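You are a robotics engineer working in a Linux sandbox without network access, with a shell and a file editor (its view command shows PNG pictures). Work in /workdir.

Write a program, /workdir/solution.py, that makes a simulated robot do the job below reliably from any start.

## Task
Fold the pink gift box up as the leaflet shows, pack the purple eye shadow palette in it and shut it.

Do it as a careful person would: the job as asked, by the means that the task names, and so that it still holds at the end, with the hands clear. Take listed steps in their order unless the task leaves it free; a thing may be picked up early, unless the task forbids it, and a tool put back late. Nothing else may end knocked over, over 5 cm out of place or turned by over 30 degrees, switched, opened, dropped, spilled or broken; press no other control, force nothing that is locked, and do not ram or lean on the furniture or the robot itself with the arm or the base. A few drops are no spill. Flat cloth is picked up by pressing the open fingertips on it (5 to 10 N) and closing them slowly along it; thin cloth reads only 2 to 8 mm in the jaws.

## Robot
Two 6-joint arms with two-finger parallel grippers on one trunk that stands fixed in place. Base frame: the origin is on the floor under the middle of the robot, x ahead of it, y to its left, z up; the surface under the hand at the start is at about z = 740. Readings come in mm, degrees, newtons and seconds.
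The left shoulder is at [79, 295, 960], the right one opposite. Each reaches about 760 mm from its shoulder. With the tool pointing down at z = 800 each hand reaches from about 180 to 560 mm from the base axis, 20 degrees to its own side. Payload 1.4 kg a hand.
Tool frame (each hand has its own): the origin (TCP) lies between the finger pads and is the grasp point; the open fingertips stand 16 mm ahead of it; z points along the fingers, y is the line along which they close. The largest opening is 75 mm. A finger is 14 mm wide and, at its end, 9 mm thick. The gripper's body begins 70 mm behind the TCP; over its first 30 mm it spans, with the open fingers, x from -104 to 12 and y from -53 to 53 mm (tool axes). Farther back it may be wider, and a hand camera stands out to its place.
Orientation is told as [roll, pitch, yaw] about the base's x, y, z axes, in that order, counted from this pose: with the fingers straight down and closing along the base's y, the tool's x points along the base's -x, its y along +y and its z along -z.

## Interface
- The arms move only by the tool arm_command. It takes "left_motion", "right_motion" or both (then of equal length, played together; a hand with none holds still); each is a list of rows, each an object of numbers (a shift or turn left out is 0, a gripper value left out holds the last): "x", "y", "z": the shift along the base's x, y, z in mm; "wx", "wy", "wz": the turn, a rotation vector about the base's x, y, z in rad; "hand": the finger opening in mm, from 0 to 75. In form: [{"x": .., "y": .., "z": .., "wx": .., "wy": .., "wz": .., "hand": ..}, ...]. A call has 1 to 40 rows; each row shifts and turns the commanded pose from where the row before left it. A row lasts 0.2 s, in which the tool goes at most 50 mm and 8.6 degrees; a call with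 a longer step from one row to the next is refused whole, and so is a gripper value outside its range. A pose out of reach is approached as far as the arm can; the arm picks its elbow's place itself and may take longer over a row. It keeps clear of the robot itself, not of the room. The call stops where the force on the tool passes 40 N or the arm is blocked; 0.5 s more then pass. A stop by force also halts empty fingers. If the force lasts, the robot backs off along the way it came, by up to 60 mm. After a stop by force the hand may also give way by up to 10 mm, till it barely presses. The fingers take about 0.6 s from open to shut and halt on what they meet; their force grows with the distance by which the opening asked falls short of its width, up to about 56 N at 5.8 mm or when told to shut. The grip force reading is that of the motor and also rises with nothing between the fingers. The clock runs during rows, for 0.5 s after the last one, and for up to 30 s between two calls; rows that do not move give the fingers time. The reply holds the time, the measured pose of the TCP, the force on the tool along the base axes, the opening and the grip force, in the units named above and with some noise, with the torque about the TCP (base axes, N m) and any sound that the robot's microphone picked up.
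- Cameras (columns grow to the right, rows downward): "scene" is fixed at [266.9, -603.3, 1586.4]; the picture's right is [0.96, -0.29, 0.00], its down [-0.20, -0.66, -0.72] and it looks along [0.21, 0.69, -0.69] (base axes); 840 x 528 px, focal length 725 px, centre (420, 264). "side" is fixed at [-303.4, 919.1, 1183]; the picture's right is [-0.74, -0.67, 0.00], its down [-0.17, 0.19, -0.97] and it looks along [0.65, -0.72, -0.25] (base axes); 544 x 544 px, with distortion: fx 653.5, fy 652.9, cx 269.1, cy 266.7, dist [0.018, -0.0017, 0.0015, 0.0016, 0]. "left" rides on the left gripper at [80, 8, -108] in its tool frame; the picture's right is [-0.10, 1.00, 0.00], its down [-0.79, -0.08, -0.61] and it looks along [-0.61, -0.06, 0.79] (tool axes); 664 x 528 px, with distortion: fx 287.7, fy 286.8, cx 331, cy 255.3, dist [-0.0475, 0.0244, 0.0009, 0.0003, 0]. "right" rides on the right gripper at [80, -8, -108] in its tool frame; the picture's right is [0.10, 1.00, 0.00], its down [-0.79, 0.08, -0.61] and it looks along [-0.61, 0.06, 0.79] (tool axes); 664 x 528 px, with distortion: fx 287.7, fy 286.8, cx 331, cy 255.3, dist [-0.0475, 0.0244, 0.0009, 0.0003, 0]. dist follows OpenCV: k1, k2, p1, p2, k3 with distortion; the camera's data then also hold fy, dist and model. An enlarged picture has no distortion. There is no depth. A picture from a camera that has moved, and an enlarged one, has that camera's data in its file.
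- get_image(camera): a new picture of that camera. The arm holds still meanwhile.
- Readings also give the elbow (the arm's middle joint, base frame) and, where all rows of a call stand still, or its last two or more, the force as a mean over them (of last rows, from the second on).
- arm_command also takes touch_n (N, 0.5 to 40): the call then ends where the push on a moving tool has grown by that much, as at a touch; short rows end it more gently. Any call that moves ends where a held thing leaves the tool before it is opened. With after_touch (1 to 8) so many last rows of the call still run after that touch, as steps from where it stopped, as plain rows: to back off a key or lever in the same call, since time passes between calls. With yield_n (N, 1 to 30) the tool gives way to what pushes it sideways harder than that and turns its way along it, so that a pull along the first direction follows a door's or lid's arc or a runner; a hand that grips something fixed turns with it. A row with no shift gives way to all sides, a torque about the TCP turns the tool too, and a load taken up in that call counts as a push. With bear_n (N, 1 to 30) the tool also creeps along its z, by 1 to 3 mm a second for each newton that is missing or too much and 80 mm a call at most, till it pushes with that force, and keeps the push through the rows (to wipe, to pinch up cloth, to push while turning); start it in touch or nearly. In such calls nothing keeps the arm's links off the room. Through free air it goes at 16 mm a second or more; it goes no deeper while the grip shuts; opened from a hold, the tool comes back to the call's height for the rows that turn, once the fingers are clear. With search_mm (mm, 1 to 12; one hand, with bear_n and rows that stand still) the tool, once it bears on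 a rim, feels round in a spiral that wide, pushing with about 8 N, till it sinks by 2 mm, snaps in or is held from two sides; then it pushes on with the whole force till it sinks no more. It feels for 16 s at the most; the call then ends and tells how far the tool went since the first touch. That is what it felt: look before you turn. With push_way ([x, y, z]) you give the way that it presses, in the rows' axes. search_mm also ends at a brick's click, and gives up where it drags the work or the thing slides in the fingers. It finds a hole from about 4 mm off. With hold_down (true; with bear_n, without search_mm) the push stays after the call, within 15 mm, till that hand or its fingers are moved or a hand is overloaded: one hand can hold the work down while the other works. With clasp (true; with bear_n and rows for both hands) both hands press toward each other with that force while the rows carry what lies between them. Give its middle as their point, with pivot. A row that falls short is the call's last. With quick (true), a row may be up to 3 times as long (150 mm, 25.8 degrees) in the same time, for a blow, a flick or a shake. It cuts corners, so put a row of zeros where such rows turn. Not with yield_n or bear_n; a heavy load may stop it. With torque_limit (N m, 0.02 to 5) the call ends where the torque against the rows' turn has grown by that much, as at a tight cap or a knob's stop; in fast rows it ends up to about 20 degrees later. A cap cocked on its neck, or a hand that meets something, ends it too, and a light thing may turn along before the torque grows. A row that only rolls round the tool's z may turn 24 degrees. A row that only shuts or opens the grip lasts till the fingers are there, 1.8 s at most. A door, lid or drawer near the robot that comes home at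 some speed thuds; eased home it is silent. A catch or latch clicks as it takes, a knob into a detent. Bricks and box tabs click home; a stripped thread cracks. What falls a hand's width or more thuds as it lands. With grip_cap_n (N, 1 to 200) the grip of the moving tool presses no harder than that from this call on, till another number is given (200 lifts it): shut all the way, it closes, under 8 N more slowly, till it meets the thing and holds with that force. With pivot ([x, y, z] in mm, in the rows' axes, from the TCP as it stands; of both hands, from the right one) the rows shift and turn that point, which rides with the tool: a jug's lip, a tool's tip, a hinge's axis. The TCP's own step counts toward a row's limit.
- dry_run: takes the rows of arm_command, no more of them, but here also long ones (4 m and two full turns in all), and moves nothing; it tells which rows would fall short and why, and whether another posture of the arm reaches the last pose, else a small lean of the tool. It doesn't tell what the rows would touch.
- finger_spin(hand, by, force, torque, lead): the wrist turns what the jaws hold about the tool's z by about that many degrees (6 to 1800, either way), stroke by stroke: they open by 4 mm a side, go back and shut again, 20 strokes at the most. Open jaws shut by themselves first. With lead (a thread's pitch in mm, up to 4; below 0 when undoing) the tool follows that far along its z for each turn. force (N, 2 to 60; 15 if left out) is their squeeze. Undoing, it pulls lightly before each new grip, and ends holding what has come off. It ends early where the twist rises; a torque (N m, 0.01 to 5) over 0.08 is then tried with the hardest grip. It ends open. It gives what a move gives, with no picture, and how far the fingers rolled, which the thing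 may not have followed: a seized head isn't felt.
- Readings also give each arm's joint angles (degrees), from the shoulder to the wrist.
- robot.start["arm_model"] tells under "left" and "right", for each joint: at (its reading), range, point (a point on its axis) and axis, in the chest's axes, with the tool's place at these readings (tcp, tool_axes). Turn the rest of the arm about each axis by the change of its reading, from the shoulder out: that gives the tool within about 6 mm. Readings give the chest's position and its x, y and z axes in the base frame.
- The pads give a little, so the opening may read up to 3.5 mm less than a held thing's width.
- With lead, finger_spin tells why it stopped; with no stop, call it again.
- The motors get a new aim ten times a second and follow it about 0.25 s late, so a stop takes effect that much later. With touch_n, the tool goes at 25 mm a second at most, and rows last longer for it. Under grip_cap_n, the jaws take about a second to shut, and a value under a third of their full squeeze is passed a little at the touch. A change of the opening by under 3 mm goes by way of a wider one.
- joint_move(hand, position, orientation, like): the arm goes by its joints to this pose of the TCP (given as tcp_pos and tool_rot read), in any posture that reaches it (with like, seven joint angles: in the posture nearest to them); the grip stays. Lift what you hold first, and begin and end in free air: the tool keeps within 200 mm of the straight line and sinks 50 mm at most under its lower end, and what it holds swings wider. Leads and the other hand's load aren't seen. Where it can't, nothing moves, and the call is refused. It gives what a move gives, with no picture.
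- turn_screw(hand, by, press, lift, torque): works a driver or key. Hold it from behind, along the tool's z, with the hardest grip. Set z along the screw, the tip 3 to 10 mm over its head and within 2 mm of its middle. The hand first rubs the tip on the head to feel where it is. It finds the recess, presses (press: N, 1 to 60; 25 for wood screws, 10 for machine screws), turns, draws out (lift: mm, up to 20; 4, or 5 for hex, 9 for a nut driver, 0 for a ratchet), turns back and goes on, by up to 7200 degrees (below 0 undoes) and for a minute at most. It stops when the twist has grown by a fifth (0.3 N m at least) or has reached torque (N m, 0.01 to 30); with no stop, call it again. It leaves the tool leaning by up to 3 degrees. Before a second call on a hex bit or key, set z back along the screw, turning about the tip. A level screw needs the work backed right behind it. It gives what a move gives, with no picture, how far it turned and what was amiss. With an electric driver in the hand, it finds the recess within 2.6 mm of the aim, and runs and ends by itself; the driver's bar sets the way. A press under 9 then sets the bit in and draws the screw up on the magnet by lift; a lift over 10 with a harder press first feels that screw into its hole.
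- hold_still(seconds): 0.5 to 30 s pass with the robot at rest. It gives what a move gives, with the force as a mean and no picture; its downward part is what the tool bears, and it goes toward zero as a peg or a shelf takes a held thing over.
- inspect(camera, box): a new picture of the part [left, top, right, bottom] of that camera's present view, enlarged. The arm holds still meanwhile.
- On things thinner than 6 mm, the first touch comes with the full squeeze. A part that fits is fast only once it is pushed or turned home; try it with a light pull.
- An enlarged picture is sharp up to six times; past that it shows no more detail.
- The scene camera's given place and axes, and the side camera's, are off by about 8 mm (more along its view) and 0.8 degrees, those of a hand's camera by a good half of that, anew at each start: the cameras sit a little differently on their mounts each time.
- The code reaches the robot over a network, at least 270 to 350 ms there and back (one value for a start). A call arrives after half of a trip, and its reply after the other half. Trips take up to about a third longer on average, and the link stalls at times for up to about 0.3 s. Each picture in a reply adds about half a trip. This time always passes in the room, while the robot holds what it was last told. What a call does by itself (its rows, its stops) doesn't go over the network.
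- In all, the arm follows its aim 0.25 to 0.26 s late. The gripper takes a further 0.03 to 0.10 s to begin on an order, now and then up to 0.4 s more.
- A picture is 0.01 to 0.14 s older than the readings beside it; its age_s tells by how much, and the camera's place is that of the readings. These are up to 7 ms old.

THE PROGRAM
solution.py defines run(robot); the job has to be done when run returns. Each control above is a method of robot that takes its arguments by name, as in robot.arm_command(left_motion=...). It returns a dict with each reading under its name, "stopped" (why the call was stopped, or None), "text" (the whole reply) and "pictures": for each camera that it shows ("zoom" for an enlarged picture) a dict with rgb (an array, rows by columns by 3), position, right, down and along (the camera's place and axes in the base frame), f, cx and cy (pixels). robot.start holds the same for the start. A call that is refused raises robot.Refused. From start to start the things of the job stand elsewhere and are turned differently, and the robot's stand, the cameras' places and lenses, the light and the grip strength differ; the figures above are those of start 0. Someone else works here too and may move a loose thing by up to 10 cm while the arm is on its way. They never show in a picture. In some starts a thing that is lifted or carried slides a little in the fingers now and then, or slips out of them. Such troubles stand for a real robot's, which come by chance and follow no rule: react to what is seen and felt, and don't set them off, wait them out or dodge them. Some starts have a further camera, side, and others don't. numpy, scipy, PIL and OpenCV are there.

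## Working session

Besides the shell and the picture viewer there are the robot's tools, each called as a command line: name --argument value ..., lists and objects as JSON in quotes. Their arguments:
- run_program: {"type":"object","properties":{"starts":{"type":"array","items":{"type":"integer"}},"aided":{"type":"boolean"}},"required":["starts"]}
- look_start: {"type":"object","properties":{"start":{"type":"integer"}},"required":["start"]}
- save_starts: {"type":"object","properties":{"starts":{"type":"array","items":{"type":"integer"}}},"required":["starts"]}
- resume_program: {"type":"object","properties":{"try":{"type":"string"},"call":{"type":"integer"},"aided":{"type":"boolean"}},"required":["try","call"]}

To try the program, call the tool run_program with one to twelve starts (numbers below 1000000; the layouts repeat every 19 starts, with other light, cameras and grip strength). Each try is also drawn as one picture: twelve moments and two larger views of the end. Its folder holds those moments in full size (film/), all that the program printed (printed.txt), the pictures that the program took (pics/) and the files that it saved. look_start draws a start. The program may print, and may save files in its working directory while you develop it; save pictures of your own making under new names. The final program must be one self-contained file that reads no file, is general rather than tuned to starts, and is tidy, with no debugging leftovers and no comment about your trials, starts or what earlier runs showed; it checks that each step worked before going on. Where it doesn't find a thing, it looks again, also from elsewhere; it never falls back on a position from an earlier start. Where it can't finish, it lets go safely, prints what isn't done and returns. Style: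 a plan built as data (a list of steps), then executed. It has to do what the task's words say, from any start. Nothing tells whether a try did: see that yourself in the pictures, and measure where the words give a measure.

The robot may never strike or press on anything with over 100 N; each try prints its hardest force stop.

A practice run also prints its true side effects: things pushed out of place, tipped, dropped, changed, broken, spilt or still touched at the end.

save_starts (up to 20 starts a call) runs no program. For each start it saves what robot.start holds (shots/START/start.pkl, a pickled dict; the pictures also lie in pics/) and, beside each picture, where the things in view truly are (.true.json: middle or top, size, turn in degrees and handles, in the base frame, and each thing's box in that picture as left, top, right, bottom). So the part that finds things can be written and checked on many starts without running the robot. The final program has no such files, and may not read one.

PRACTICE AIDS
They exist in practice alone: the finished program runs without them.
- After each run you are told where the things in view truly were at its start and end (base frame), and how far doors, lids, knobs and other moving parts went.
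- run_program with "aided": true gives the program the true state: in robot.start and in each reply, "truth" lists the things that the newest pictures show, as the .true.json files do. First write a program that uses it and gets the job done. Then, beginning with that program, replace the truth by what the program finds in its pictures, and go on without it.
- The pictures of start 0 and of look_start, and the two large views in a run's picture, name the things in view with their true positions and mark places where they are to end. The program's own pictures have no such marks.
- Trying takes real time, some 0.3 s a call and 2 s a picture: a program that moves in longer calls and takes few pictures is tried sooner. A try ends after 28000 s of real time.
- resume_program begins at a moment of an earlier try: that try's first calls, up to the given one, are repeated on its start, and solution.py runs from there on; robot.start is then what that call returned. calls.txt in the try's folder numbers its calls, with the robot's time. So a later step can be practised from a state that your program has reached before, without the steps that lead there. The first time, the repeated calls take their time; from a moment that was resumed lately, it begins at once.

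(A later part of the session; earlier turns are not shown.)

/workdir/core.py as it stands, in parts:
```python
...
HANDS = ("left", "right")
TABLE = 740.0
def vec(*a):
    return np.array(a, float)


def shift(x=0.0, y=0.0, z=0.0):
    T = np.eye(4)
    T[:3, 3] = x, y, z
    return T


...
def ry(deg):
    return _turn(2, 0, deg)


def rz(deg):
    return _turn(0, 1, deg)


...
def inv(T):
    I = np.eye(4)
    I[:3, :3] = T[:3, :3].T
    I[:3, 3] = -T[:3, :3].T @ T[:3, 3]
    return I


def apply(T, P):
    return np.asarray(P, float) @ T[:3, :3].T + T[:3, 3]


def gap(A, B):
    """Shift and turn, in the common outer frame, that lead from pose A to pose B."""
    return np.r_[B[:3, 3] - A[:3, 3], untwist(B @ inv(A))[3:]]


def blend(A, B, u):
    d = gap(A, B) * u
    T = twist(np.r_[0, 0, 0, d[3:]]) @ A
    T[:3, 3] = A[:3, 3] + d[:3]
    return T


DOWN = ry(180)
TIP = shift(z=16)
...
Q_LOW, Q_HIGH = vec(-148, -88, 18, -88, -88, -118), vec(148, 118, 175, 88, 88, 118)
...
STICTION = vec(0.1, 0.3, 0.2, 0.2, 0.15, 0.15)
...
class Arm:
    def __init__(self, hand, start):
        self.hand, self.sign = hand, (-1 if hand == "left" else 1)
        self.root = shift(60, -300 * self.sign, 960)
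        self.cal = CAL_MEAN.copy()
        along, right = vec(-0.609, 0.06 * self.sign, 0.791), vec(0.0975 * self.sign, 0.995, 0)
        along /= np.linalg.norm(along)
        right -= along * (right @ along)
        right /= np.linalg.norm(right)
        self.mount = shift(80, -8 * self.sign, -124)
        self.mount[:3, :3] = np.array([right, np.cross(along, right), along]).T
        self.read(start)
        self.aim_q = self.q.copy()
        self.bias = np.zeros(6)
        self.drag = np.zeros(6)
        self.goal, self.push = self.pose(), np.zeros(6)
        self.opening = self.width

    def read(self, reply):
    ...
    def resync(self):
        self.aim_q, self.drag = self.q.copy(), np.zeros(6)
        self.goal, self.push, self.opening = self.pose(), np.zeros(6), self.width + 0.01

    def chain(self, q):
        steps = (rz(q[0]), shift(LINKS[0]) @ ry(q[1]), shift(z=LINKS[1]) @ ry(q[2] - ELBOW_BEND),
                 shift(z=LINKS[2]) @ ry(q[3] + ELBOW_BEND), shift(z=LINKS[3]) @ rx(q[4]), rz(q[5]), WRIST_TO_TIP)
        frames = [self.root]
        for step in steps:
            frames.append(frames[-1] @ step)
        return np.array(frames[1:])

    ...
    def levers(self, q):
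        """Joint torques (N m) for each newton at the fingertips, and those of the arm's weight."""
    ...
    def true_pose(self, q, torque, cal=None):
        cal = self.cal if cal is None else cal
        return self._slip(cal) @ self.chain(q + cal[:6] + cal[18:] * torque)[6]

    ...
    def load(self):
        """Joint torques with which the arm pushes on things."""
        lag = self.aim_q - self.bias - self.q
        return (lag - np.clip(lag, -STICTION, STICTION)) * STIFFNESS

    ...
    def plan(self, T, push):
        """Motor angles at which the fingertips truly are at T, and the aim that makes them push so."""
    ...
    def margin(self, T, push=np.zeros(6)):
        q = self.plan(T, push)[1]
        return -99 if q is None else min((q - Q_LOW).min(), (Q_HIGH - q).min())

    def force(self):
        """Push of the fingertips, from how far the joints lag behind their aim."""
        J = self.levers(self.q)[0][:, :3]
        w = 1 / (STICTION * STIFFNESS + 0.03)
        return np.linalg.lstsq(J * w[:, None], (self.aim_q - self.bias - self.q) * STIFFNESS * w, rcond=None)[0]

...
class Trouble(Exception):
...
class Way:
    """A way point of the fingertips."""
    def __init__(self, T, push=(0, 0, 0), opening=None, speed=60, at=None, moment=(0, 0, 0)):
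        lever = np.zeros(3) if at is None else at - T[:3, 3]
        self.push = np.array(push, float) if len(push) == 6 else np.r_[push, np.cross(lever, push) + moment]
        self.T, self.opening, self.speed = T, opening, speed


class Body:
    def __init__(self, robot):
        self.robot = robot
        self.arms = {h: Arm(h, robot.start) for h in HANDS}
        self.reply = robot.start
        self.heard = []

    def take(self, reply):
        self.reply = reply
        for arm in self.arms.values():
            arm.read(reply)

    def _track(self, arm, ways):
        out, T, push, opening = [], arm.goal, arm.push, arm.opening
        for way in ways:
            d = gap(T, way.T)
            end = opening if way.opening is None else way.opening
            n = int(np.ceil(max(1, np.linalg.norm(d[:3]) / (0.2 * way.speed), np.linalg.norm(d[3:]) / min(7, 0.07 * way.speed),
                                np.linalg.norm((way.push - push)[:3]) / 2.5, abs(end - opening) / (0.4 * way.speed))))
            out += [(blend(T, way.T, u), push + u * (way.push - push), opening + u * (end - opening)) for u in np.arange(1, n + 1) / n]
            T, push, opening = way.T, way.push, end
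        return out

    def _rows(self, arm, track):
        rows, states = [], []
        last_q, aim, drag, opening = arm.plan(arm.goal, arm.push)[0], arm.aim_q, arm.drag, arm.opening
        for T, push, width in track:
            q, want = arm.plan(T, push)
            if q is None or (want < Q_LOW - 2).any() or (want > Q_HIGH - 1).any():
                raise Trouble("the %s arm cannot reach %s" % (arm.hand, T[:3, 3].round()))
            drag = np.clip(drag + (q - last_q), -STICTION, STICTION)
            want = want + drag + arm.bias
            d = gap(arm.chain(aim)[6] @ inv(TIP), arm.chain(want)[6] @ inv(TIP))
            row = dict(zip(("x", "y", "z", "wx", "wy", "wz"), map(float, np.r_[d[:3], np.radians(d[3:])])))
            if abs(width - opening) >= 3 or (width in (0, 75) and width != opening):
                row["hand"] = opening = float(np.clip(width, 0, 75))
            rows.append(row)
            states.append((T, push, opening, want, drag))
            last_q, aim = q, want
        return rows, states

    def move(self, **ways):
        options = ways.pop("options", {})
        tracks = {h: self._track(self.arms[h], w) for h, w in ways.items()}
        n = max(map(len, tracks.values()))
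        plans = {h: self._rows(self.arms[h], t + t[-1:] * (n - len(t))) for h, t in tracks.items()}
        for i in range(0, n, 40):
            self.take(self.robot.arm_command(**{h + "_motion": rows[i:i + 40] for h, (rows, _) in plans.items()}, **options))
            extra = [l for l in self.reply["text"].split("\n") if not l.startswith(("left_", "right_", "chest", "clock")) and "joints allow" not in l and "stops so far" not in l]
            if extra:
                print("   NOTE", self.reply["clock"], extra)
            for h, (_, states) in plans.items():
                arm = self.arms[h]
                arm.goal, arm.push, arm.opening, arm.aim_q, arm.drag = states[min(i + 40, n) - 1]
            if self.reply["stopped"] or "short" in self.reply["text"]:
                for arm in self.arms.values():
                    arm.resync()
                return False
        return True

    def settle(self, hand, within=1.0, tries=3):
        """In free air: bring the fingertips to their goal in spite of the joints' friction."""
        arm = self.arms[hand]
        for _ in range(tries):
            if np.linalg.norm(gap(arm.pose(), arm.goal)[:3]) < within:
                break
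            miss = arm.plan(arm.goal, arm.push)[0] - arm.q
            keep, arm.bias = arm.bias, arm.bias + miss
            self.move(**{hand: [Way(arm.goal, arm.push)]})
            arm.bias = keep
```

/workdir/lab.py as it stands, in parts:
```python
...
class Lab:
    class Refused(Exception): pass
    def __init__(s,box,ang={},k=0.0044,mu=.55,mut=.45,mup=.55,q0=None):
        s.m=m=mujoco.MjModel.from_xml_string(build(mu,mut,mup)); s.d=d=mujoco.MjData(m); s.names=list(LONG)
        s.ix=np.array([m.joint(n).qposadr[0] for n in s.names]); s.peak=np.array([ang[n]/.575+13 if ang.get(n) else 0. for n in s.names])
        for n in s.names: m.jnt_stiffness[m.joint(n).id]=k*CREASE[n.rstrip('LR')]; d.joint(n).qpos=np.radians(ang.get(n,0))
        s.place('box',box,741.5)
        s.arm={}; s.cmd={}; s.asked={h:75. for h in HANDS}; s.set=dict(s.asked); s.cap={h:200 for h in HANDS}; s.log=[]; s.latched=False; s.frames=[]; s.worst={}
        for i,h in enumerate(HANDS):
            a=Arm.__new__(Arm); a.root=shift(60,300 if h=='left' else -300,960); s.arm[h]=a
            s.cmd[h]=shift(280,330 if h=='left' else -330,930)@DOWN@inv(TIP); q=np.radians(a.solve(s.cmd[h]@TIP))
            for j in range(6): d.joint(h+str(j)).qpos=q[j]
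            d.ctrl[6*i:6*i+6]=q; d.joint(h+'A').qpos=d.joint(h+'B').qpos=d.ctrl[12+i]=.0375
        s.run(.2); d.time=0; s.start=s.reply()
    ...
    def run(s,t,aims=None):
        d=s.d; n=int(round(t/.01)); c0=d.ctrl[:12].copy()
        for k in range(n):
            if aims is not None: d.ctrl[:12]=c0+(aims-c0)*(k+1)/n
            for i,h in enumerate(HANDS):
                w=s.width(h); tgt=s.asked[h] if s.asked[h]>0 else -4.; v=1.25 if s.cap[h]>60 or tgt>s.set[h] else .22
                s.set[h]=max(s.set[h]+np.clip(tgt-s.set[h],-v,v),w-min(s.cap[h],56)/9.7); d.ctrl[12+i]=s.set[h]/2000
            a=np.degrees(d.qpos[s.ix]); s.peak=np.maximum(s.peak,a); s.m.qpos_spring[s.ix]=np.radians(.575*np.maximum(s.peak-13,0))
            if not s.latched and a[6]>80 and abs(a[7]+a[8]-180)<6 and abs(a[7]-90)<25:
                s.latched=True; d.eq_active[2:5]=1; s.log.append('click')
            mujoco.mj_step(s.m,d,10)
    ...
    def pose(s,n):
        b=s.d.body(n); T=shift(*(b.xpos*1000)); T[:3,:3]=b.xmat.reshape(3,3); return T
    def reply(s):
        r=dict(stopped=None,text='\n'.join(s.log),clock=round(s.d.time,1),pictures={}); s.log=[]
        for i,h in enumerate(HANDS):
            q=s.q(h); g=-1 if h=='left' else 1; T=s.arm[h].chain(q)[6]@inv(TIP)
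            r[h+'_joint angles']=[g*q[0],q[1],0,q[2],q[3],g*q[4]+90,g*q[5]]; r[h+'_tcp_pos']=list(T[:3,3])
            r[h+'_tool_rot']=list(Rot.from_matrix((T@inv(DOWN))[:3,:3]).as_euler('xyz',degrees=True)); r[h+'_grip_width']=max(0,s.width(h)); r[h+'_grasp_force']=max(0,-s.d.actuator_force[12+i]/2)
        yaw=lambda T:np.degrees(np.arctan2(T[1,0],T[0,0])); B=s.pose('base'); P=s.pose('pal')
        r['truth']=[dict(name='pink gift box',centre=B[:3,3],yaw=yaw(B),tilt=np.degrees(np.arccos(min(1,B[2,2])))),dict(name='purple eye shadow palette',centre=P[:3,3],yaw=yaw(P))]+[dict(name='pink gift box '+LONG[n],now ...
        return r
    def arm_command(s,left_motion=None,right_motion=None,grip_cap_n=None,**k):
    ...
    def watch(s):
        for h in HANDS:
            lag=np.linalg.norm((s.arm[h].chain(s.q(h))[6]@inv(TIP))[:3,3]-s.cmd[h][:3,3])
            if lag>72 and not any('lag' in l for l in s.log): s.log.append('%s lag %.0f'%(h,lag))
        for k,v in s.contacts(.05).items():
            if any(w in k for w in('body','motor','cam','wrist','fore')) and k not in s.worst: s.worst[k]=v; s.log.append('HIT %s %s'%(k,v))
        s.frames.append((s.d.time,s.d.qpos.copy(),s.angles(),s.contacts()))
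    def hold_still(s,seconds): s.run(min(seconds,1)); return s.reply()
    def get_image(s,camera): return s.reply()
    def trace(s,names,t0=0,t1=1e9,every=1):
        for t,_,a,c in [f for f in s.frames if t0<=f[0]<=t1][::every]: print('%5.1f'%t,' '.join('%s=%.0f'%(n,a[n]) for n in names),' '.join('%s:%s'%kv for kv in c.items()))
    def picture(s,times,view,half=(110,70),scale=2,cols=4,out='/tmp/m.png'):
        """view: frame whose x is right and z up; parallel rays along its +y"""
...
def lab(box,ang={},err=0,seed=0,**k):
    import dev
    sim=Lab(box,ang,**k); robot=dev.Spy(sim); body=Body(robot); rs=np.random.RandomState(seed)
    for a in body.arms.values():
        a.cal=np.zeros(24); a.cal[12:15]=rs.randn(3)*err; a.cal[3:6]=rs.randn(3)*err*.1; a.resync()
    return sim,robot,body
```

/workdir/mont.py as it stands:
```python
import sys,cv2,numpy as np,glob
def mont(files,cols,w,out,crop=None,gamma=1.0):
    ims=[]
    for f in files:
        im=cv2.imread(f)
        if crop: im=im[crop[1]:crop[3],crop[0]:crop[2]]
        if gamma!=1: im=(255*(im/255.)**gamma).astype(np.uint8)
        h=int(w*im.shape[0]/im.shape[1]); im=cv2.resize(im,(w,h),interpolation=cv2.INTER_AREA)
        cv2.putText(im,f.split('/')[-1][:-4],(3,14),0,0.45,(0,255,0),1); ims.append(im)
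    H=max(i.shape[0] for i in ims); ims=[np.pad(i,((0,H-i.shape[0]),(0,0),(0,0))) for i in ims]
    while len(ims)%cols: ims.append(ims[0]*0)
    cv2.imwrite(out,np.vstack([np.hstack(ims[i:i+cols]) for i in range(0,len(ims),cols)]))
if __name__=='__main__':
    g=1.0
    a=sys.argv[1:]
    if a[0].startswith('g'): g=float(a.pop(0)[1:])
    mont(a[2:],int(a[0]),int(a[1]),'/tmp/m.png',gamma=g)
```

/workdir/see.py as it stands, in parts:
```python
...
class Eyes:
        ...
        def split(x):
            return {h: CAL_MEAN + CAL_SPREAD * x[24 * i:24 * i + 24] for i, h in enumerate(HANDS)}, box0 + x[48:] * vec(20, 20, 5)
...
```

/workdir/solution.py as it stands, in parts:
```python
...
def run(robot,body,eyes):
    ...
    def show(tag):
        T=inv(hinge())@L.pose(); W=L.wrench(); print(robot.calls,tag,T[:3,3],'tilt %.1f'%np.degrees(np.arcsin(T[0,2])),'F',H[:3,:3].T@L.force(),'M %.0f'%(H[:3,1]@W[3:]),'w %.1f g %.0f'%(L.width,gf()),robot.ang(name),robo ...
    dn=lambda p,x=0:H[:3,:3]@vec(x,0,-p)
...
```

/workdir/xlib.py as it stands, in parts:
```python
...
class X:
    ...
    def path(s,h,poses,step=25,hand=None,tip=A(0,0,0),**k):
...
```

View /workdir/start0/pics/000_scene.png

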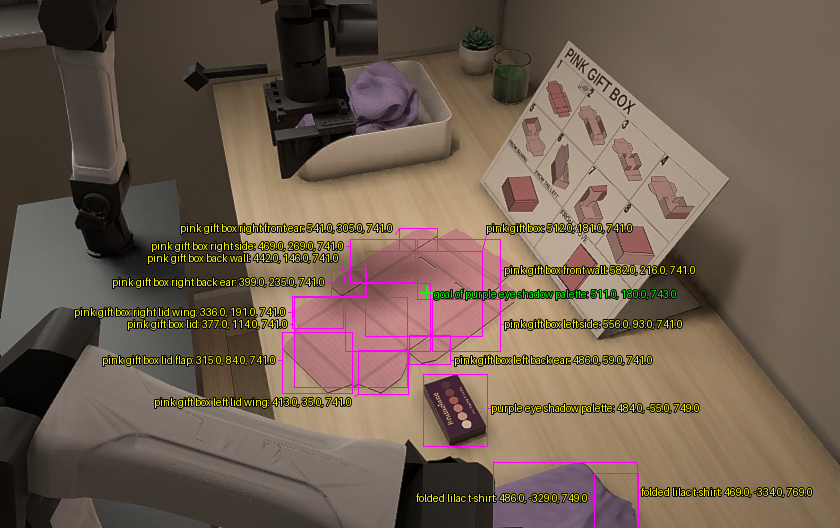

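```bash
cd /workdir && ls runs/002_start0 runs/002_start0/pics runs/003_start1/pics runs/017_start7 | head -80; python3 -c "
import json
for t in json.load(open('shots/7/pics/000_scene.true.json')): print(t)
" | head -40; tail -30 runs/017_start7/printed.txt
```

```text
runs/002_start0:
calls.txt
film
film.png
pics
printed.txt
solution.py

runs/002_start0/pics:
000_left.json
000_left.png
000_right.json
000_right.png
000_scene.json
000_scene.png
000_side.json
000_side.png
001_zoom.json
001_zoom.png
002_zoom.json
002_zoom.png
003_zoom.json
003_zoom.png
004_zoom.json
004_zoom.png
005_zoom.json
005_zoom.png
006_zoom.json
006_zoom.png
007_zoom.json
007_zoom.png
008_zoom.json
008_zoom.png

runs/003_start1/pics:
000_left.json
000_left.png
000_right.json
000_right.png
000_scene.json
000_scene.png
000_side.json
000_side.png
056_zoom.json
056_zoom.png
057_zoom.json
057_zoom.png
059_zoom.json
059_zoom.png
061_zoom.json
061_zoom.png
063_zoom.json
063_zoom.png
064_zoom.json
064_zoom.png
067_zoom.json
067_zoom.png
068_zoom.json
068_zoom.png
071_zoom.json
071_zoom.png
072_zoom.json
072_zoom.png
074_left.json
074_left.png

runs/017_start7:
calls.txt
film
film.png
pics
printed.txt
solution.py
states.pkl
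time_s
things
43 shut [ 7.8  0.2 -0.5] tilt -2.1 F [  1.2  -1.4 -24.6] M -194 w 64.3 g 13 sideL=11.1 [372. 181. -95.]
   NOTE 83.2 ['stopped in row 2 (left hand): the force on the tool passed its limit at 40 N (the readings are from after the stop); the commanded pose is now the measured one']
44 roll [23.6  0.7  8. ] tilt -1.5 F [0. 0. 0.] M 0 w 48.2 g 0 sideL=11.3 [373. 171. -95.]
45 pinch [30.3 -0.1  5.4] tilt 26.1 F [-2.   0.7 -1. ] M 426 w 0.1 g 40 sideL=4.8 [372. 148. -95.]
46 turn [29.9  0.2  6.4] tilt 31.7 F [-1.8  0.7 -2.8] M 901 w 0.1 g 40 sideL=4.8 [372. 148. -95.]
47   free [10.7 -0.9 14.5] tilt -20.9 F [3.4 0.5 2.4] M 249 w 49.5 g 0 sideL=4.8 [370. 163. -96.]
49 turn [24.9 -0.9  6.3] tilt 31.5 F [-2.4  0.7 -1.4] M -37 w 0.1 g 35 sideL=5.4 [373. 154. -93.]
50 held [25.4 -1.   6.2] tilt 31.5 F [-2.2  0.7 -1.7] M 60 w 0.1 g 35 sideL=5.4 [373. 153. -93.]
51   free [ 6.4 -1.8 14.7] tilt -21.2 F [3.3 0.5 1.9] M 122 w 50.0 g 0 sideL=4.5 [369. 167. -96.]
52   free [ 6.6 -1.8 14.7] tilt -21.2 F [3.2 0.5 1.8] M 94 w 50.0 g 0 sideL=4.5 [369. 167. -96.]
54 turn [13.3  0.4  9.5] tilt 57.3 F [-2.9  0.3 -4.5] M 1267 w 0.0 g 39 sideL=3.7 [369. 164. -96.]
55   free [-5.3 -1.3  9.1] tilt -4.2 F [0.8 0.4 5.3] M 169 w 49.8 g 0 sideL=7.1 [369. 186. -97.]
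57 free [-4.7 -0.2 58.5] tilt -4.1 F [0.7 0.3 6.6] M 125 w 49.9 g 0 sideL=9.1 [369. 186. -97.]
60 shut [13.1  2.2 -0.4] tilt -2.3 F [  2.1   1.4 -23.1] M -1803 w 60.4 g 14 sideR=0.5 [368. 184. -97.]
61 lift [16.9  4.1 12.6] tilt 22.7 F [ -0.4   1.2 -15.5] M -1388 w 45.1 g 13 sideR=31.8 [368. 184. -97.]
62 free [20.1 -1.  12.4] tilt -0.6 F [-0.5 -0.2  3.8] M -135 w 75.0 g 0 sideR=11.7 [371. 190. -98.]
64 shut [ 9.6 -1.3 -0. ] tilt -2.3 F [  2.2   1.5 -23.7] M -1958 w 65.1 g 12 sideR=11.6 [371. 186. -98.]
   NOTE 173.1 ['stopped in row 3 (left hand): the force on the tool passed its limit at 40 N (the readings are from after the stop); the commanded pose is now the measured one']
65 roll [32.6 -2.   7.4] tilt 3.6 F [0. 0. 0.] M 0 w 38.0 g 0 sideR=9.5 [374. 194. -98.]
66 pinch [12.9 -0.   6.7] tilt 24.1 F [-0.8 -1.  -0.8] M 327 w 0.0 g 39 sideR=7.7 [377. 209. -97.]
67 turn [14.7 -0.8  4.7] tilt 8.8 F [-0.1 -1.2  1.3] M 922 w 0.0 g 40 sideR=7.7 [377. 209. -97.]
68 held [14.4 -0.7  4.8] tilt 8.8 F [-0.  -1.2  1.1] M 934 w 0.0 g 40 sideR=7.7 [377. 209. -97.]
69   free [-3.9  1.2 22.7] tilt -34.6 F [ 3.5 -1.3 -1.1] M 531 w 49.7 g 0 sideR=4.9 [370. 195. -95.]
70   free [-3.6  1.  22.6] tilt -34.5 F [ 3.4 -1.3 -1.3] M 562 w 49.7 g 0 sideR=4.9 [370. 195. -95.]
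72 turn [6.3 0.7 4.3] tilt 9.1 F [-0.9 -0.8  2.5] M 55 w 0.0 g 40 sideR=9.1 [372. 198. -96.]
73 held [ 5.4 -0.1  4.5] tilt 9.2 F [-0.7 -0.9  1.9] M 295 w 0.0 g 39 sideR=9.2 [373. 198. -96.]
74   free [-11.2   1.8  22.7] tilt -34.7 F [ 3.4 -1.4 -1.4] M 307 w 49.1 g 0 sideR=5.0 [368. 188. -94.]
75   free [-11.2   1.7  22.6] tilt -34.7 F [ 3.4 -1.4 -1.4] M 332 w 49.1 g 0 sideR=4.9 [368. 188. -94.]
77 free [-1.2  4.1 57.7] tilt -31.2 F [ 2.3 -0.9  3.7] M 301 w 49.3 g 0 sideR=9.4 [365. 184. -93.]
sideL=9.9 sideR=9.4
```

```bash
cd /workdir && ls shots/7 shots/7/pics; python3 - <<'E'
import json,glob
for f in glob.glob('shots/7/pics/*scene*true.json'):
    d=json.load(open(f))
    for t in (d if isinstance(d,list) else d.get('things',d)): print(t)
E
python3 mont.py 3 1500 runs/002_start0/pics/00[1-6]_zoom.png
```

```text
shots/7:
pics
start.pkl

shots/7/pics:
000_left.json
000_left.png
000_left.true.json
000_right.json
000_right.png
000_right.true.json
000_scene.json
000_scene.png
000_scene.true.json
000_side.json
000_side.png
000_side.true.json
{'name': 'pink gift box', 'centre': [373.0, 186.0, 741.0], 'size': [153.0, 113.0, 3.0], 'yaw': -96.0, 'tilt': 0, 'foot_top_z': [740.0, 743.0], 'box': [441, 280, 584, 393]}
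{'name': 'purple eye shadow palette', 'centre': [352.0, -36.0, 749.0], 'size': [96.0, 54.0, 18.0], 'yaw': 166.0, 'tilt': 0, 'foot_top_z': [740.0, 758.0], 'box': [593, 207, 650, 259]}
{'name': 'pink gift box inside', 'top': [374.0, 186.0, 743.0], 'size': [126.0, 76.0], 'yaw': -96.0}
{'name': 'pink gift box right front ear', 'centre': [283.0, 97.0, 741.0], 'handles': [[262.0, 103.0, 741.0]], 'moves': 'turns', 'axis': [0.1, 0.99, 0.0], 'pivot': [310.0, 93.0, 741.0], 'now': -0.0, 'shut_open': [90.0, 0.0], 'box': [584, 296, 631, 339]}
{'name': 'pink gift box right side', 'centre': [363.0, 88.0, 741.0], 'moves': 'turns', 'axis': [-0.99, 0.1, 0.0], 'pivot': [365.0, 110.0, 741.0], 'now': -0.0, 'shut_open': [90.0, 0.0], 'box': [544, 259, 602, 314]}
{'name': 'pink gift box left front ear', 'centre': [303.0, 292.0, 741.0], 'handles': [[281.0, 285.0, 741.0]], 'moves': 'turns', 'axis': [0.1, 0.99, 0.0], 'pivot': [330.0, 290.0, 741.0], 'now': -0.0, 'shut_open': [90.0, 0.0], 'box': [485, 393, 540, 439]}
{'name': 'pink gift box front wall', 'centre': [295.0, 194.0, 741.0], 'moves': 'turns', 'axis': [0.1, 0.99, 0.0], 'pivot': [316.0, 192.0, 741.0], 'now': -0.0, 'shut_open': [90.0, 0.0], 'box': [508, 316, 612, 418]}
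{'name': 'pink gift box wall top', 'centre': [270.0, 197.0, 741.0], 'moves': 'turns', 'axis': [0.1, 0.99, 0.0], 'pivot': [274.0, 196.0, 741.0], 'now': -0.0, 'shut_open': [90.0, 0.0], 'box': [538, 338, 614, 418]}
{'name': 'pink gift box left side', 'centre': [383.0, 284.0, 741.0], 'moves': 'turns', 'axis': [0.99, -0.1, 0.0], 'pivot': [381.0, 262.0, 741.0], 'now': -0.0, 'shut_open': [90.0, 0.0], 'box': [420, 339, 506, 416]}
{'name': 'pink gift box inner wall', 'centre': [246.0, 199.0, 741.0], 'handles': [[233.0, 200.0, 741.0]], 'moves': 'turns', 'axis': [0.1, 0.99, 0.0], 'pivot': [267.0, 197.0, 741.0], 'now': 0.0, 'shut_open': [90.0, 0.0], 'box': [541, 341, 639, 439]}
{'name': 'pink gift box right back ear', 'centre': [440.0, 81.0, 741.0], 'handles': [[458.0, 83.0, 741.0]], 'moves': 'turns', 'axis': [-0.1, -0.99, 0.0], 'pivot': [415.0, 82.0, 741.0], 'now': 0.0, 'shut_open': [90.0, 0.0]}
{'name': 'pink gift box left back ear', 'centre': [460.0, 275.0, 741.0], 'handles': [[477.0, 265.0, 741.0]], 'moves': 'turns', 'axis': [-0.1, -0.99, 0.0], 'pivot': [436.0, 279.0, 741.0], 'now': 0.0, 'shut_open': [90.0, 0.0], 'box': [399, 317, 442, 359]}
{'name': 'pink gift box back wall', 'centre': [451.0, 178.0, 741.0], 'moves': 'turns', 'axis': [-0.1, -0.99, 0.0], 'pivot': [429.0, 180.0, 741.0], 'now': -0.0, 'shut_open': [90.0, 0.0], 'box': [418, 261, 504, 337]}
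{'name': 'pink gift box right lid wing', 'centre': [517.0, 83.0, 741.0], 'handles': [[525.0, 71.0, 741.0]], 'moves': 'turns', 'axis': [-0.99, 0.1, 0.0], 'pivot': [516.0, 99.0, 741.0], 'now': 0.0, 'shut_open': [90.0, 0.0], 'box': [443, 206, 490, 231]}
{'name': 'pink gift box left lid wing', 'centre': [535.0, 257.0, 741.0], 'handles': [[546.0, 268.0, 741.0]], 'moves': 'turns', 'axis': [0.99, -0.1, 0.0], 'pivot': [531.0, 242.0, 741.0], 'now': 0.0, 'shut_open': [90.0, 0.0], 'box': [358, 274, 416, 317]}
{'name': 'folded lilac t-shirt', 'centre': [369.0, -284.0, 769.0], 'size': [286.0, 372.0, 20.0], 'yaw': -89.0, 'tilt': 0, 'foot_top_z': [760.0, 779.0], 'box': [572, 114, 768, 217]}
```

View /tmp/m.png

```text
read_image /tmp/m.png failed: ret.returncode=1, ret.stderr=b'convert: the picture is 4500x1884 pixels; each side may be at most 4096\n'
```

```bash
cd /workdir && python3 mont.py 3 500 runs/002_start0/pics/00[1-6]_zoom.png
```

```text
(no output)
```

View /tmp/m.png

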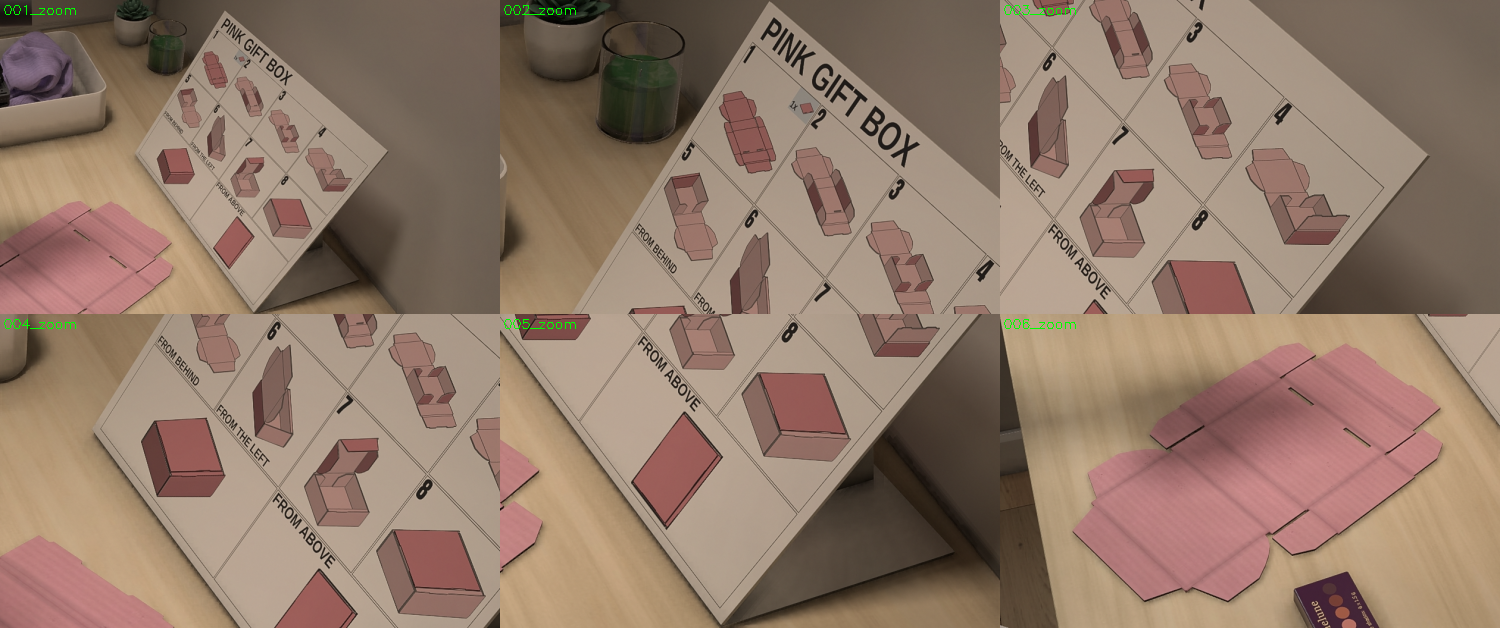

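```bash
cd /workdir && cat > /tmp/r1.py <<'E'
import sys; sys.path.insert(0,'/workdir')
from core import *
def mk(h):
    a=Arm.__new__(Arm); a.root=shift(60,300 if h=='left' else -300,960); a.cal=np.zeros(24); return a
L=mk('left')
# hinge at radius r from J1 straight ahead; outward direction psi relative to the radial direction
print('rows r, cols psi (outward dir of flap rel. radial)'); psis=list(range(0,360,30)); print('   ',*['%4d'%p for p in psis])
for tmax in (30,45,58):
  print('tmax',tmax)
  for r in range(200,561,40):
    row=[]
    for psi in psis:
        H=shift(60+r,300,741.5)@rz(psi); best=-99
        for g in (90,-90):
            G=rz(g)@DOWN
            m=min(L.margin(H@shift(a,0,z)@ry(-t)@shift(c)@G,np.r_[0,0,-P,0,0,0]) for a,z,t,c,P in((-30,0,-3,45,23),(-30,50,0,45,0),(-25,0,25,35,23),(-10,0,30,9,15),(0,0,tmax,9,5),(0,50,tmax-30,9,0)))
            best=max(best,m)
        row.append(best)
    print(r,*['%4d'%m for m in row])
E
python3 /tmp/r1.py
```

```text
rows r, cols psi (outward dir of flap rel. radial)
       0   30   60   90  120  150  180  210  240  270  300  330
tmax 30
200   -6    8   24   32   28   22   15   22   28   32   24    8
240    1   15   32   41   37   31   24   31   37   41   32   15
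280    9   23   41   49   39   29   27   29   39   49   41   23
320   18   31   45   45   32   22   20   22   32   45   45   31
360   27   41   40   40   25   13   11   13   25   40   40   41
400   33   35   33   33   14    2   -1    2   14   33   33   35
440   31   27   25   25  -31  -99  -99  -99  -31   25   25   27
480   21   14    8  -60  -31  -99  -99  -99  -31  -60    8   14
520  -99    1  -34  -60  -99  -99  -99  -99  -99  -60  -34    1
560  -99  -99  -99  -61  -99  -99  -99  -99  -99  -61  -99  -99
tmax 45
200  -32    5   24   32   28   22   15   22   28   32   24    5
240   -5   11   32   41   30   19   17   19   30   41   32   11
280    2   18   41   46   23   11    8   11   23   46   41   18
320   10   25   45   41   15    3   -1    3   15   41   45   25
360   19   34   40   35    5   -3  -99   -3    5   35   40   34
400   28   35   33   28  -31  -99  -99  -99  -31   28   33   35
440   31   27   25   17  -31  -99  -99  -99  -31   17   25   27
480   21   14    8  -60  -99  -99  -99  -99  -99  -60    8   14
520  -99    1  -35  -60  -99  -99  -99  -99  -99  -60  -35    1
560  -99  -99  -99  -99  -99  -99  -99  -99  -99  -99  -99  -99
tmax 58
200  -99    7   24   32   22   12   10   12   22   32   24    7
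240  -51   10   32   37   15    5    2    5   15   37   32   10
280  -26   15   34   33    7    0   -8    0    7   33   34   15
320   -7   22   34   28   -2  -12  -99  -12   -2   28   34   22
360    6   29   34   22  -31  -99  -99  -99  -31   22   34   29
400   16   35   33   14  -31  -99  -99  -99  -31   14   33   35
440   25   27   25  -59  -99  -99  -99  -99  -99  -59   25   27
480   21   14    8  -60  -99  -99  -99  -99  -99  -60    8   14
520  -99    0  -35  -60  -99  -99  -99  -99  -99  -60  -35    0
560  -99  -99  -99  -99  -99  -99  -99  -99  -99  -99  -99  -99
```

```bash
cd /workdir
python3 - <<'E'
import re
s=open('/workdir/core.py').read()
old=s[s.index('class Body:'):]
new='''class Body:
    def __init__(self, robot):
        self.robot = robot
        self.arms = {h: Arm(h, robot.start) for h in HANDS}
        self.reply = robot.start
        self.heard = []

    def take(self, reply):
        self.reply = reply
        for arm in self.arms.values():
            arm.read(reply)

    def _track(self, arm, ways):
        out, T, push, opening = [], arm.goal, arm.push, None
        for way in ways:
            d = gap(T, way.T)
            n = int(np.ceil(max(1, np.linalg.norm(d[:3]) / (0.2 * way.speed), np.linalg.norm(d[3:]) / min(7, 0.07 * way.speed),
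                                np.linalg.norm((way.push - push)[:3]) / 2.5, way.time / 0.2) - 1e-6))
            for u in np.arange(1, n + 1) / n:
                width = way.opening if opening is None or way.opening is None else opening + u * (way.opening - opening)
                out.append((blend(T, way.T, u), push + u * (way.push - push), width))
            T, push, opening = way.T, way.push, way.opening
        return out

    def _rows(self, arm, track):
        rows, states = [], []
        last_q, aim, drag, opening = arm.plan(arm.goal, arm.push)[0], arm.aim_q, arm.drag, arm.opening
        for T, push, width in track:
            q, want = arm.plan(T, push)
            if q is None or (want < Q_LOW - 2).any() or (want > Q_HIGH - 1).any():
                raise Trouble("the %s arm cannot reach %s" % (arm.hand, T[:3, 3].round()))
            drag = np.clip(drag + (q - last_q), -STICTION, STICTION)
            want = want + drag + arm.bias
            d = gap(arm.chain(aim)[6] @ inv(TIP), arm.chain(want)[6] @ inv(TIP))
            row = dict(zip(("x", "y", "z", "wx", "wy", "wz"), map(float, np.r_[d[:3], np.radians(d[3:])])))
            if width is not None and (abs(width - opening) >= 3 or (width in (0, 75) and width != opening)):
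                row["hand"] = opening = float(np.clip(width, 0, 75))
            rows.append(row)
            states.append((T, push, opening, want, drag))
            last_q, aim = q, want
        return rows, states

    def move(self, cap=None, **ways):
        options = {} if cap is None else {"grip_cap_n": cap}
        tracks = {h: self._track(self.arms[h], w) for h, w in ways.items()}
        n = max(map(len, tracks.values()))
        plans = {h: self._rows(self.arms[h], t + t[-1:] * (n - len(t))) for h, t in tracks.items()}
        for i in range(0, n, 40):
            self.take(self.robot.arm_command(**{h + "_motion": rows[i:i + 40] for h, (rows, _) in plans.items()}, **options))
            extra = [l[:150] for l in self.reply["text"].split("\\n") if l and not l.startswith(("left_", "right_", "chest", "clock")) and "joints allow" not in l and "stops so far" not in l]
            if extra:
                print("   NOTE", self.robot.calls, extra)
            for h, (_, states) in plans.items():
                arm = self.arms[h]
                arm.goal, arm.push, arm.opening, arm.aim_q, arm.drag = states[min(i + 40, n) - 1]
            if self.reply["stopped"] or "short" in self.reply["text"]:
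                for h in plans:
                    self.arms[h].resync()
                return False
        return True

    def free(self, cap=None, **ways):
        """A move that ends in free air, where the readings show what the motors aim at."""
        done = self.move(cap, **ways)
        for h in ways:
            arm = self.arms[h]
            if done and arm.lost:
                arm.aim_q, arm.lost = arm.q + arm.drag + arm.bias, False
                arm.goal = arm.pose()
        return done

    def settle(self, hand, within=1.0, tries=3):
        """In free air: bring the fingertips to their goal in spite of the joints' friction."""
        arm = self.arms[hand]
        for _ in range(tries):
            if np.linalg.norm(gap(arm.pose(), arm.goal)[:3]) < within:
                break
            miss = arm.plan(arm.goal, arm.push)[0] - arm.q
            keep, arm.bias = arm.bias, arm.bias + miss
            self.move(**{hand: [Way(arm.goal, arm.push)]})
            arm.bias = keep
'''
s=s.replace(old,new)
s=s.replace("speed=60, at=None, moment=(0, 0, 0)):","speed=60, at=None, moment=(0, 0, 0), time=0):").replace("self.T, self.opening, self.speed = T, opening, speed","self.T, self.opening, self.speed, self.time = T, opening, speed, time")
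s=s.replace("self.goal, self.push, self.opening = self.pose(), np.zeros(6), self.width + 0.01","self.goal, self.push, self.opening, self.lost = self.pose(), np.zeros(6), -9, True")
s=s.replace("        self.opening = self.width\n","        self.opening, self.lost = self.width, False\n")
open('/workdir/core.py','w').write(s)
s=open('/workdir/lab.py').read()
s=s.replace("w-min(s.cap[h],56)/9.7","w-min(s.cap[h]*.65,56)/9.7").replace("mu=.55,mut=.45,mup=.55","mu=.62,mut=.45,mup=.62").replace("a.resync()","a.resync(); a.lost=False; a.opening=75")
open('/workdir/lab.py','w').write(s)
E
cat > skills.py <<'E'
from core import *
sind=lambda a:np.sin(np.radians(a)); cosd=lambda a:np.cos(np.radians(a))
CARD=3.0
FLAPS={'sideR':((76.5,0),0,43),'sideL':((-76.5,0),180,43),'wingR':((72,163),0,35),'wingL':((-72,163),180,35),'flap':((0,202.5),90,34.2),'inner':((0,-103),-90,44)}
def flat(p): return shift(p[0],p[1],TABLE)@rz(p[2])
class Worker:
    def __init__(s,body,eyes): s.body,s.eyes,s.arms=body,eyes,body.arms; s.verbose=1
    def go(s,hand,*ways,cap=None): return s.body.move(cap,**{hand:list(ways)})
    def fly(s,hand,*ways,cap=None): return s.body.free(cap,**{hand:list(ways)})
    def show(s,tag,hand,H,*names):
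        if not s.verbose: return
        a=s.arms[hand]; T=inv(H)@a.pose(); r=s.body.robot
        print(r.calls,tag,T[:3,3].round(),'tilt %.0f'%np.degrees(np.arcsin(T[0,2])),'F',(H[:3,:3].T@a.force()).round(),'w %.1f g %.0f'%(a.width,s.body.reply[hand+'_grasp_force']),r.ang(*names),r.box().round())
    def hinge(s,name):
        (x,y),turn,_=FLAPS[name]
        return s.eyes.base()@shift(x,y,CARD/2)@rz(turn)
    def grip_side(s,hand,poses,options=(90,-90)):
        arm=s.arms[hand]
        return max((rz(g)@DOWN for g in options),key=lambda G:min(arm.margin(T@G) for T in poses))
    def travel(s,hand,T,opening=None,height=830):
        """Up, over (turning the wrist the way its range allows) and down to T."""
        arm=s.arms[hand]; a,b=arm.goal,T
        near=np.linalg.norm(gap(a,b)[:2])<25 and np.linalg.norm(gap(a,b)[3:])<40
        top=lambda P:shift(z=max(0,height-P[2,3]))@P
        ways=[]
        if not near:
            a,b=top(a),top(b); qa,qb=arm.plan(a,np.zeros(6))[0],arm.plan(b,np.zeros(6))[0]
            if qa is None or qb is None: raise Trouble('no way for the %s arm'%hand)
            ways=[Way(a,speed=150)]
            n=int(np.abs(qb-qa).max()//15)+1
            for u in np.arange(1,n+1)/n:
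                q=qa+u*(qb-qa); ways.append(Way(top(arm.true_pose(q,arm.levers(q)[1])),opening=opening,speed=200))
        return s.fly(hand,*ways,Way(T,opening=opening,speed=120))
    def prise(s,hand,name,rest,P=23,cap=20):
        """One fingertip stands on the card, the other takes the flap's edge and rolls it up."""
        D=FLAPS[name][2]; H=s.hinge(name); arm=s.arms[hand]
        G=s.grip_side(hand,[H@ry(-t) for t in(0,45)])
        span=lambda a,t,w,z=1.5:H@shift(a,0,z)@ry(-t)@shift(8+w/2)@G
        down=lambda p,x=0:H[:3,:3]@vec(x,0,-p); at=lambda x:apply(H,[x,0,1.5])
        edge=D*cosd(rest); a=edge-76; lift=max(D*sind(rest)-1,0)
        def hook(a,phi):
            E=vec(D*cosd(phi)+1.5*sind(phi)-a,D*sind(phi)-1.5*cosd(phi)-1.5); d=np.linalg.norm(E)
            return np.degrees(np.arctan2(E[1],E[0])-np.arcsin(lift/d)),np.sqrt(d*d-lift**2)-8
        s.travel(hand,span(a,-3,75,12+lift),75)
        s.go(hand,Way(span(a,-3,75,1),speed=30),Way(span(a,-3,75,1),down(P),at=at(a+22)))
        s.go(hand,Way(span(a,-3,edge-8-a),down(P),opening=0,at=at(a+22),time=.6),cap=cap); s.show('shut',hand,H,name)
        a=edge-8-arm.width
        angles=(3,15,28,38) if rest<5 else np.linspace(rest+3,90,6)
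        ok=s.go(hand,*[Way(span(a,*hook(a,phi)),down(P-max(0,phi-50)/8,-max(0,phi-40)/20),at=at(a+2),speed=50) for phi in angles]); s.show('roll',hand,H,name)
        T=arm.pose()
        s.go(hand,Way(arm.goal,arm.push,opening=75),Way(T,speed=100),cap=200)
        s.fly(hand,Way(shift(z=25)@T,speed=100),Way(span(-25,0,75,50),speed=100)); s.show('free',hand,H,name)
    def bend(s,hand,name,rest,to=143,hold=0,r=18):
        """Pinch the flap and bend it over with the wrist."""
        H=s.hinge(name); arm=s.arms[hand]
        G=s.grip_side(hand,[H@ry(-t) for t in(-25,to-90)])
        pin=lambda phi,r=r:H@ry(90-phi)@shift(z=r)@G; down=lambda p:vec(0,0,-p); at=H[:3,3]
        phi=min(rest+18,90)
        s.travel(hand,pin(phi,62),46); s.go(hand,Way(pin(phi)))
        s.go(hand,Way(pin(phi),opening=0,time=.8),cap=200); s.show('pinch',hand,H,name)
        M=lambda p:-H[:3,1]*7.8*(.425*p+7.5)*np.clip((p-rest)/40,0,1)
        s.go(hand,*[Way(pin(p),down(7),at=at,moment=M(p),speed=70) for p in np.linspace(phi+5,to,6)]); s.show('bent',hand,H,name)
        if hold: s.body.take(s.body.robot.hold_still(seconds=hold)); s.show('held',hand,H,name)
        back=.575*(to-13)+5
        s.go(hand,*[Way(pin(p),down(4),at=at,speed=90) for p in np.linspace(to-10,back,4)],Way(pin(back),opening=40,time=.6))
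        s.fly(hand,Way(pin(back,62),speed=100)); s.show('free',hand,H,name)
    def fold(s,hand,name,to=143,hold=0):
        for _ in range(4):
            s.eyes.look(); rest=s.eyes.angle(name)
            if rest>30: break
            s.prise(hand,name,rest)
        else: raise Trouble('%s does not rise'%name)
        if to: s.bend(hand,name,rest,to,hold)
class Truth:
    def __init__(s,robot,off=np.zeros(3),dz=0): s.robot,s.off,s.dz=robot,off,dz
    def look(s):
        if s.robot.T['box']['at']!=s.robot.clock: s.robot.get_image(camera='scene')
    def base(s): return flat(s.robot.box()+s.off)@shift(z=s.dz)
    def angle(s,n): return s.robot.T[n]['now']+(s.robot.T['top']['now'] if n=='inner' else 0)
E
cat > /tmp/t1.py <<'E'
import sys; sys.path.insert(0,'/workdir')
from lab import *; from dev import *; from skills import *
sim,robot,body=lab((410,90,30)); w=Worker(body,Truth(robot))
w.fold('left','sideR'); w.fold('left','sideL'); print(robot.clock,sim.peak[:2])
E
time python3 /tmp/t1.py
```

```text
   NOTE 2 ['left lag 75']
   NOTE 3 ['left lag 73']
3 shut [12. -1.  0.] tilt -2 F [  1.  -0. -23.] w 66.0 g 13 sideR=0.2 [412.  91.  30.]
   NOTE 4 ['left lag 75']
4 roll [14. -1. 12.] tilt 22 F [ -0.  -0. -18.] w 39.5 g 0 sideR=11.0 [412.  91.  30.]
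   NOTE 5 ['left lag 91']
6 free [22.  1. 50.] tilt 0 F [-0. -0.  0.] w 75.0 g 0 sideR=11.0 [410.  90.  30.]
   NOTE 8 ['left lag 75']
   NOTE 9 ['left lag 73']
9 shut [12.  1.  0.] tilt -2 F [  1.  -1. -23.] w 64.6 g 13 sideR=11.3 [413.  91.  30.]
   NOTE 10 ['left lag 73']
10 roll [-14.   0.   7.] tilt 42 F [ -4.   1. -12.] w 0.0 g 0 sideR=12.6 [405.  87.  30.]
   NOTE 11 ['left lag 87']
12 free [22.  1. 50.] tilt 0 F [-0. -0.  0.] w 75.0 g 0 sideR=12.6 [395.  80.  28.]
   NOTE 14 ['left lag 72']
15 shut [12. -1.  0.] tilt -2 F [  1.  -0. -23.] w 65.4 g 13 sideR=13.0 [397.  81.  28.]
   NOTE 16 ['left lag 74']
16 roll [-14.  -1.   6.] tilt 40 F [ -4.   1. -12.] w 0.0 g 0 sideR=17.2 [377.  73.  27.]
   NOTE 17 ['left lag 83']
18 free [22.  1. 50.] tilt 0 F [-0. -0.  0.] w 75.0 g 0 sideR=17.6 [359.  61.  26.]
21 shut [11. -1.  0.] tilt -2 F [  1.  -0. -23.] w 64.9 g 13 sideR=18.3 [361.  61.  26.]
   NOTE 22 ['left lag 72']
22 roll [ 1. -1. 19.] tilt 39 F [ -6.  -0. -13.] w 31.6 g 13 sideR=47.8 [342.  52.  26.]
   NOTE 23 ['left lag 88']
24 free [22.  1. 50.] tilt 0 F [-0. -0.  0.] w 75.0 g 0 sideR=20.1 [335.  49.  25.]Traceback (most recent call last):
  File "/tmp/t1.py", line 4, in <module>
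    w.fold('left','sideR'); w.fold('left','sideL'); print(robot.clock,sim.peak[:2])
    ~~~~~~^^^^^^^^^^^^^^^^
  File "/workdir/skills.py", line 72, in fold
    else: raise Trouble('%s does not rise'%name)
          ^^^^^^^^^^^^^^^^^^^^^^^^^^^^^^^^^^^^^^
core.Trouble: sideR does not rise

real	0m33.926s
user	0m33.323s
sys	0m0.278s
```

```bash
cd /workdir && sed -i 's/if lag>72 /if lag>95 /' lab.py && cat > /tmp/t1.py <<'E'
import sys; sys.path.insert(0,'/workdir')
from lab import *; from dev import *; from skills import *
sim,robot,body=lab((410,90,30),{'sideR':11}); w=Worker(body,Truth(robot)); H=w.hinge('sideR')
w.prise('left','sideR',11); t=[f[0] for f in sim.frames if f[3].get('lBpad-sideR')]; sim.trace(['sideR'],t[0]-.5,t[-1]+.5)
sim.picture(np.linspace(t[0],t[-1]+.2,8),H,half=(70,45),scale=3)
E
time python3 /tmp/t1.py
```

```text
3 shut [12. -1.  0.] tilt -2 F [  1.  -1. -23.] w 65.5 g 13 sideR=11.3 [412.  91.  30.]
4 roll [-14.  -0.   7.] tilt 41 F [ -4.   1. -12.] w 0.0 g 0 sideR=17.3 [397.  85.  29.]
6 free [22.  1. 49.] tilt 0 F [-0. -0.  0.] w 75.0 g 0 sideR=17.3 [386.  78.  27.]Traceback (most recent call last):
  File "/tmp/t1.py", line 4, in <module>
    w.prise('left','sideR',11); t=[f[0] for f in sim.frames if f[3].get('lBpad-sideR')]; sim.trace(['sideR'],t[0]-.5,t[-1]+.5)
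                                                                                                             ~^^^
IndexError: list index out of range

real	0m9.515s
user	0m9.581s
sys	0m0.140s
```

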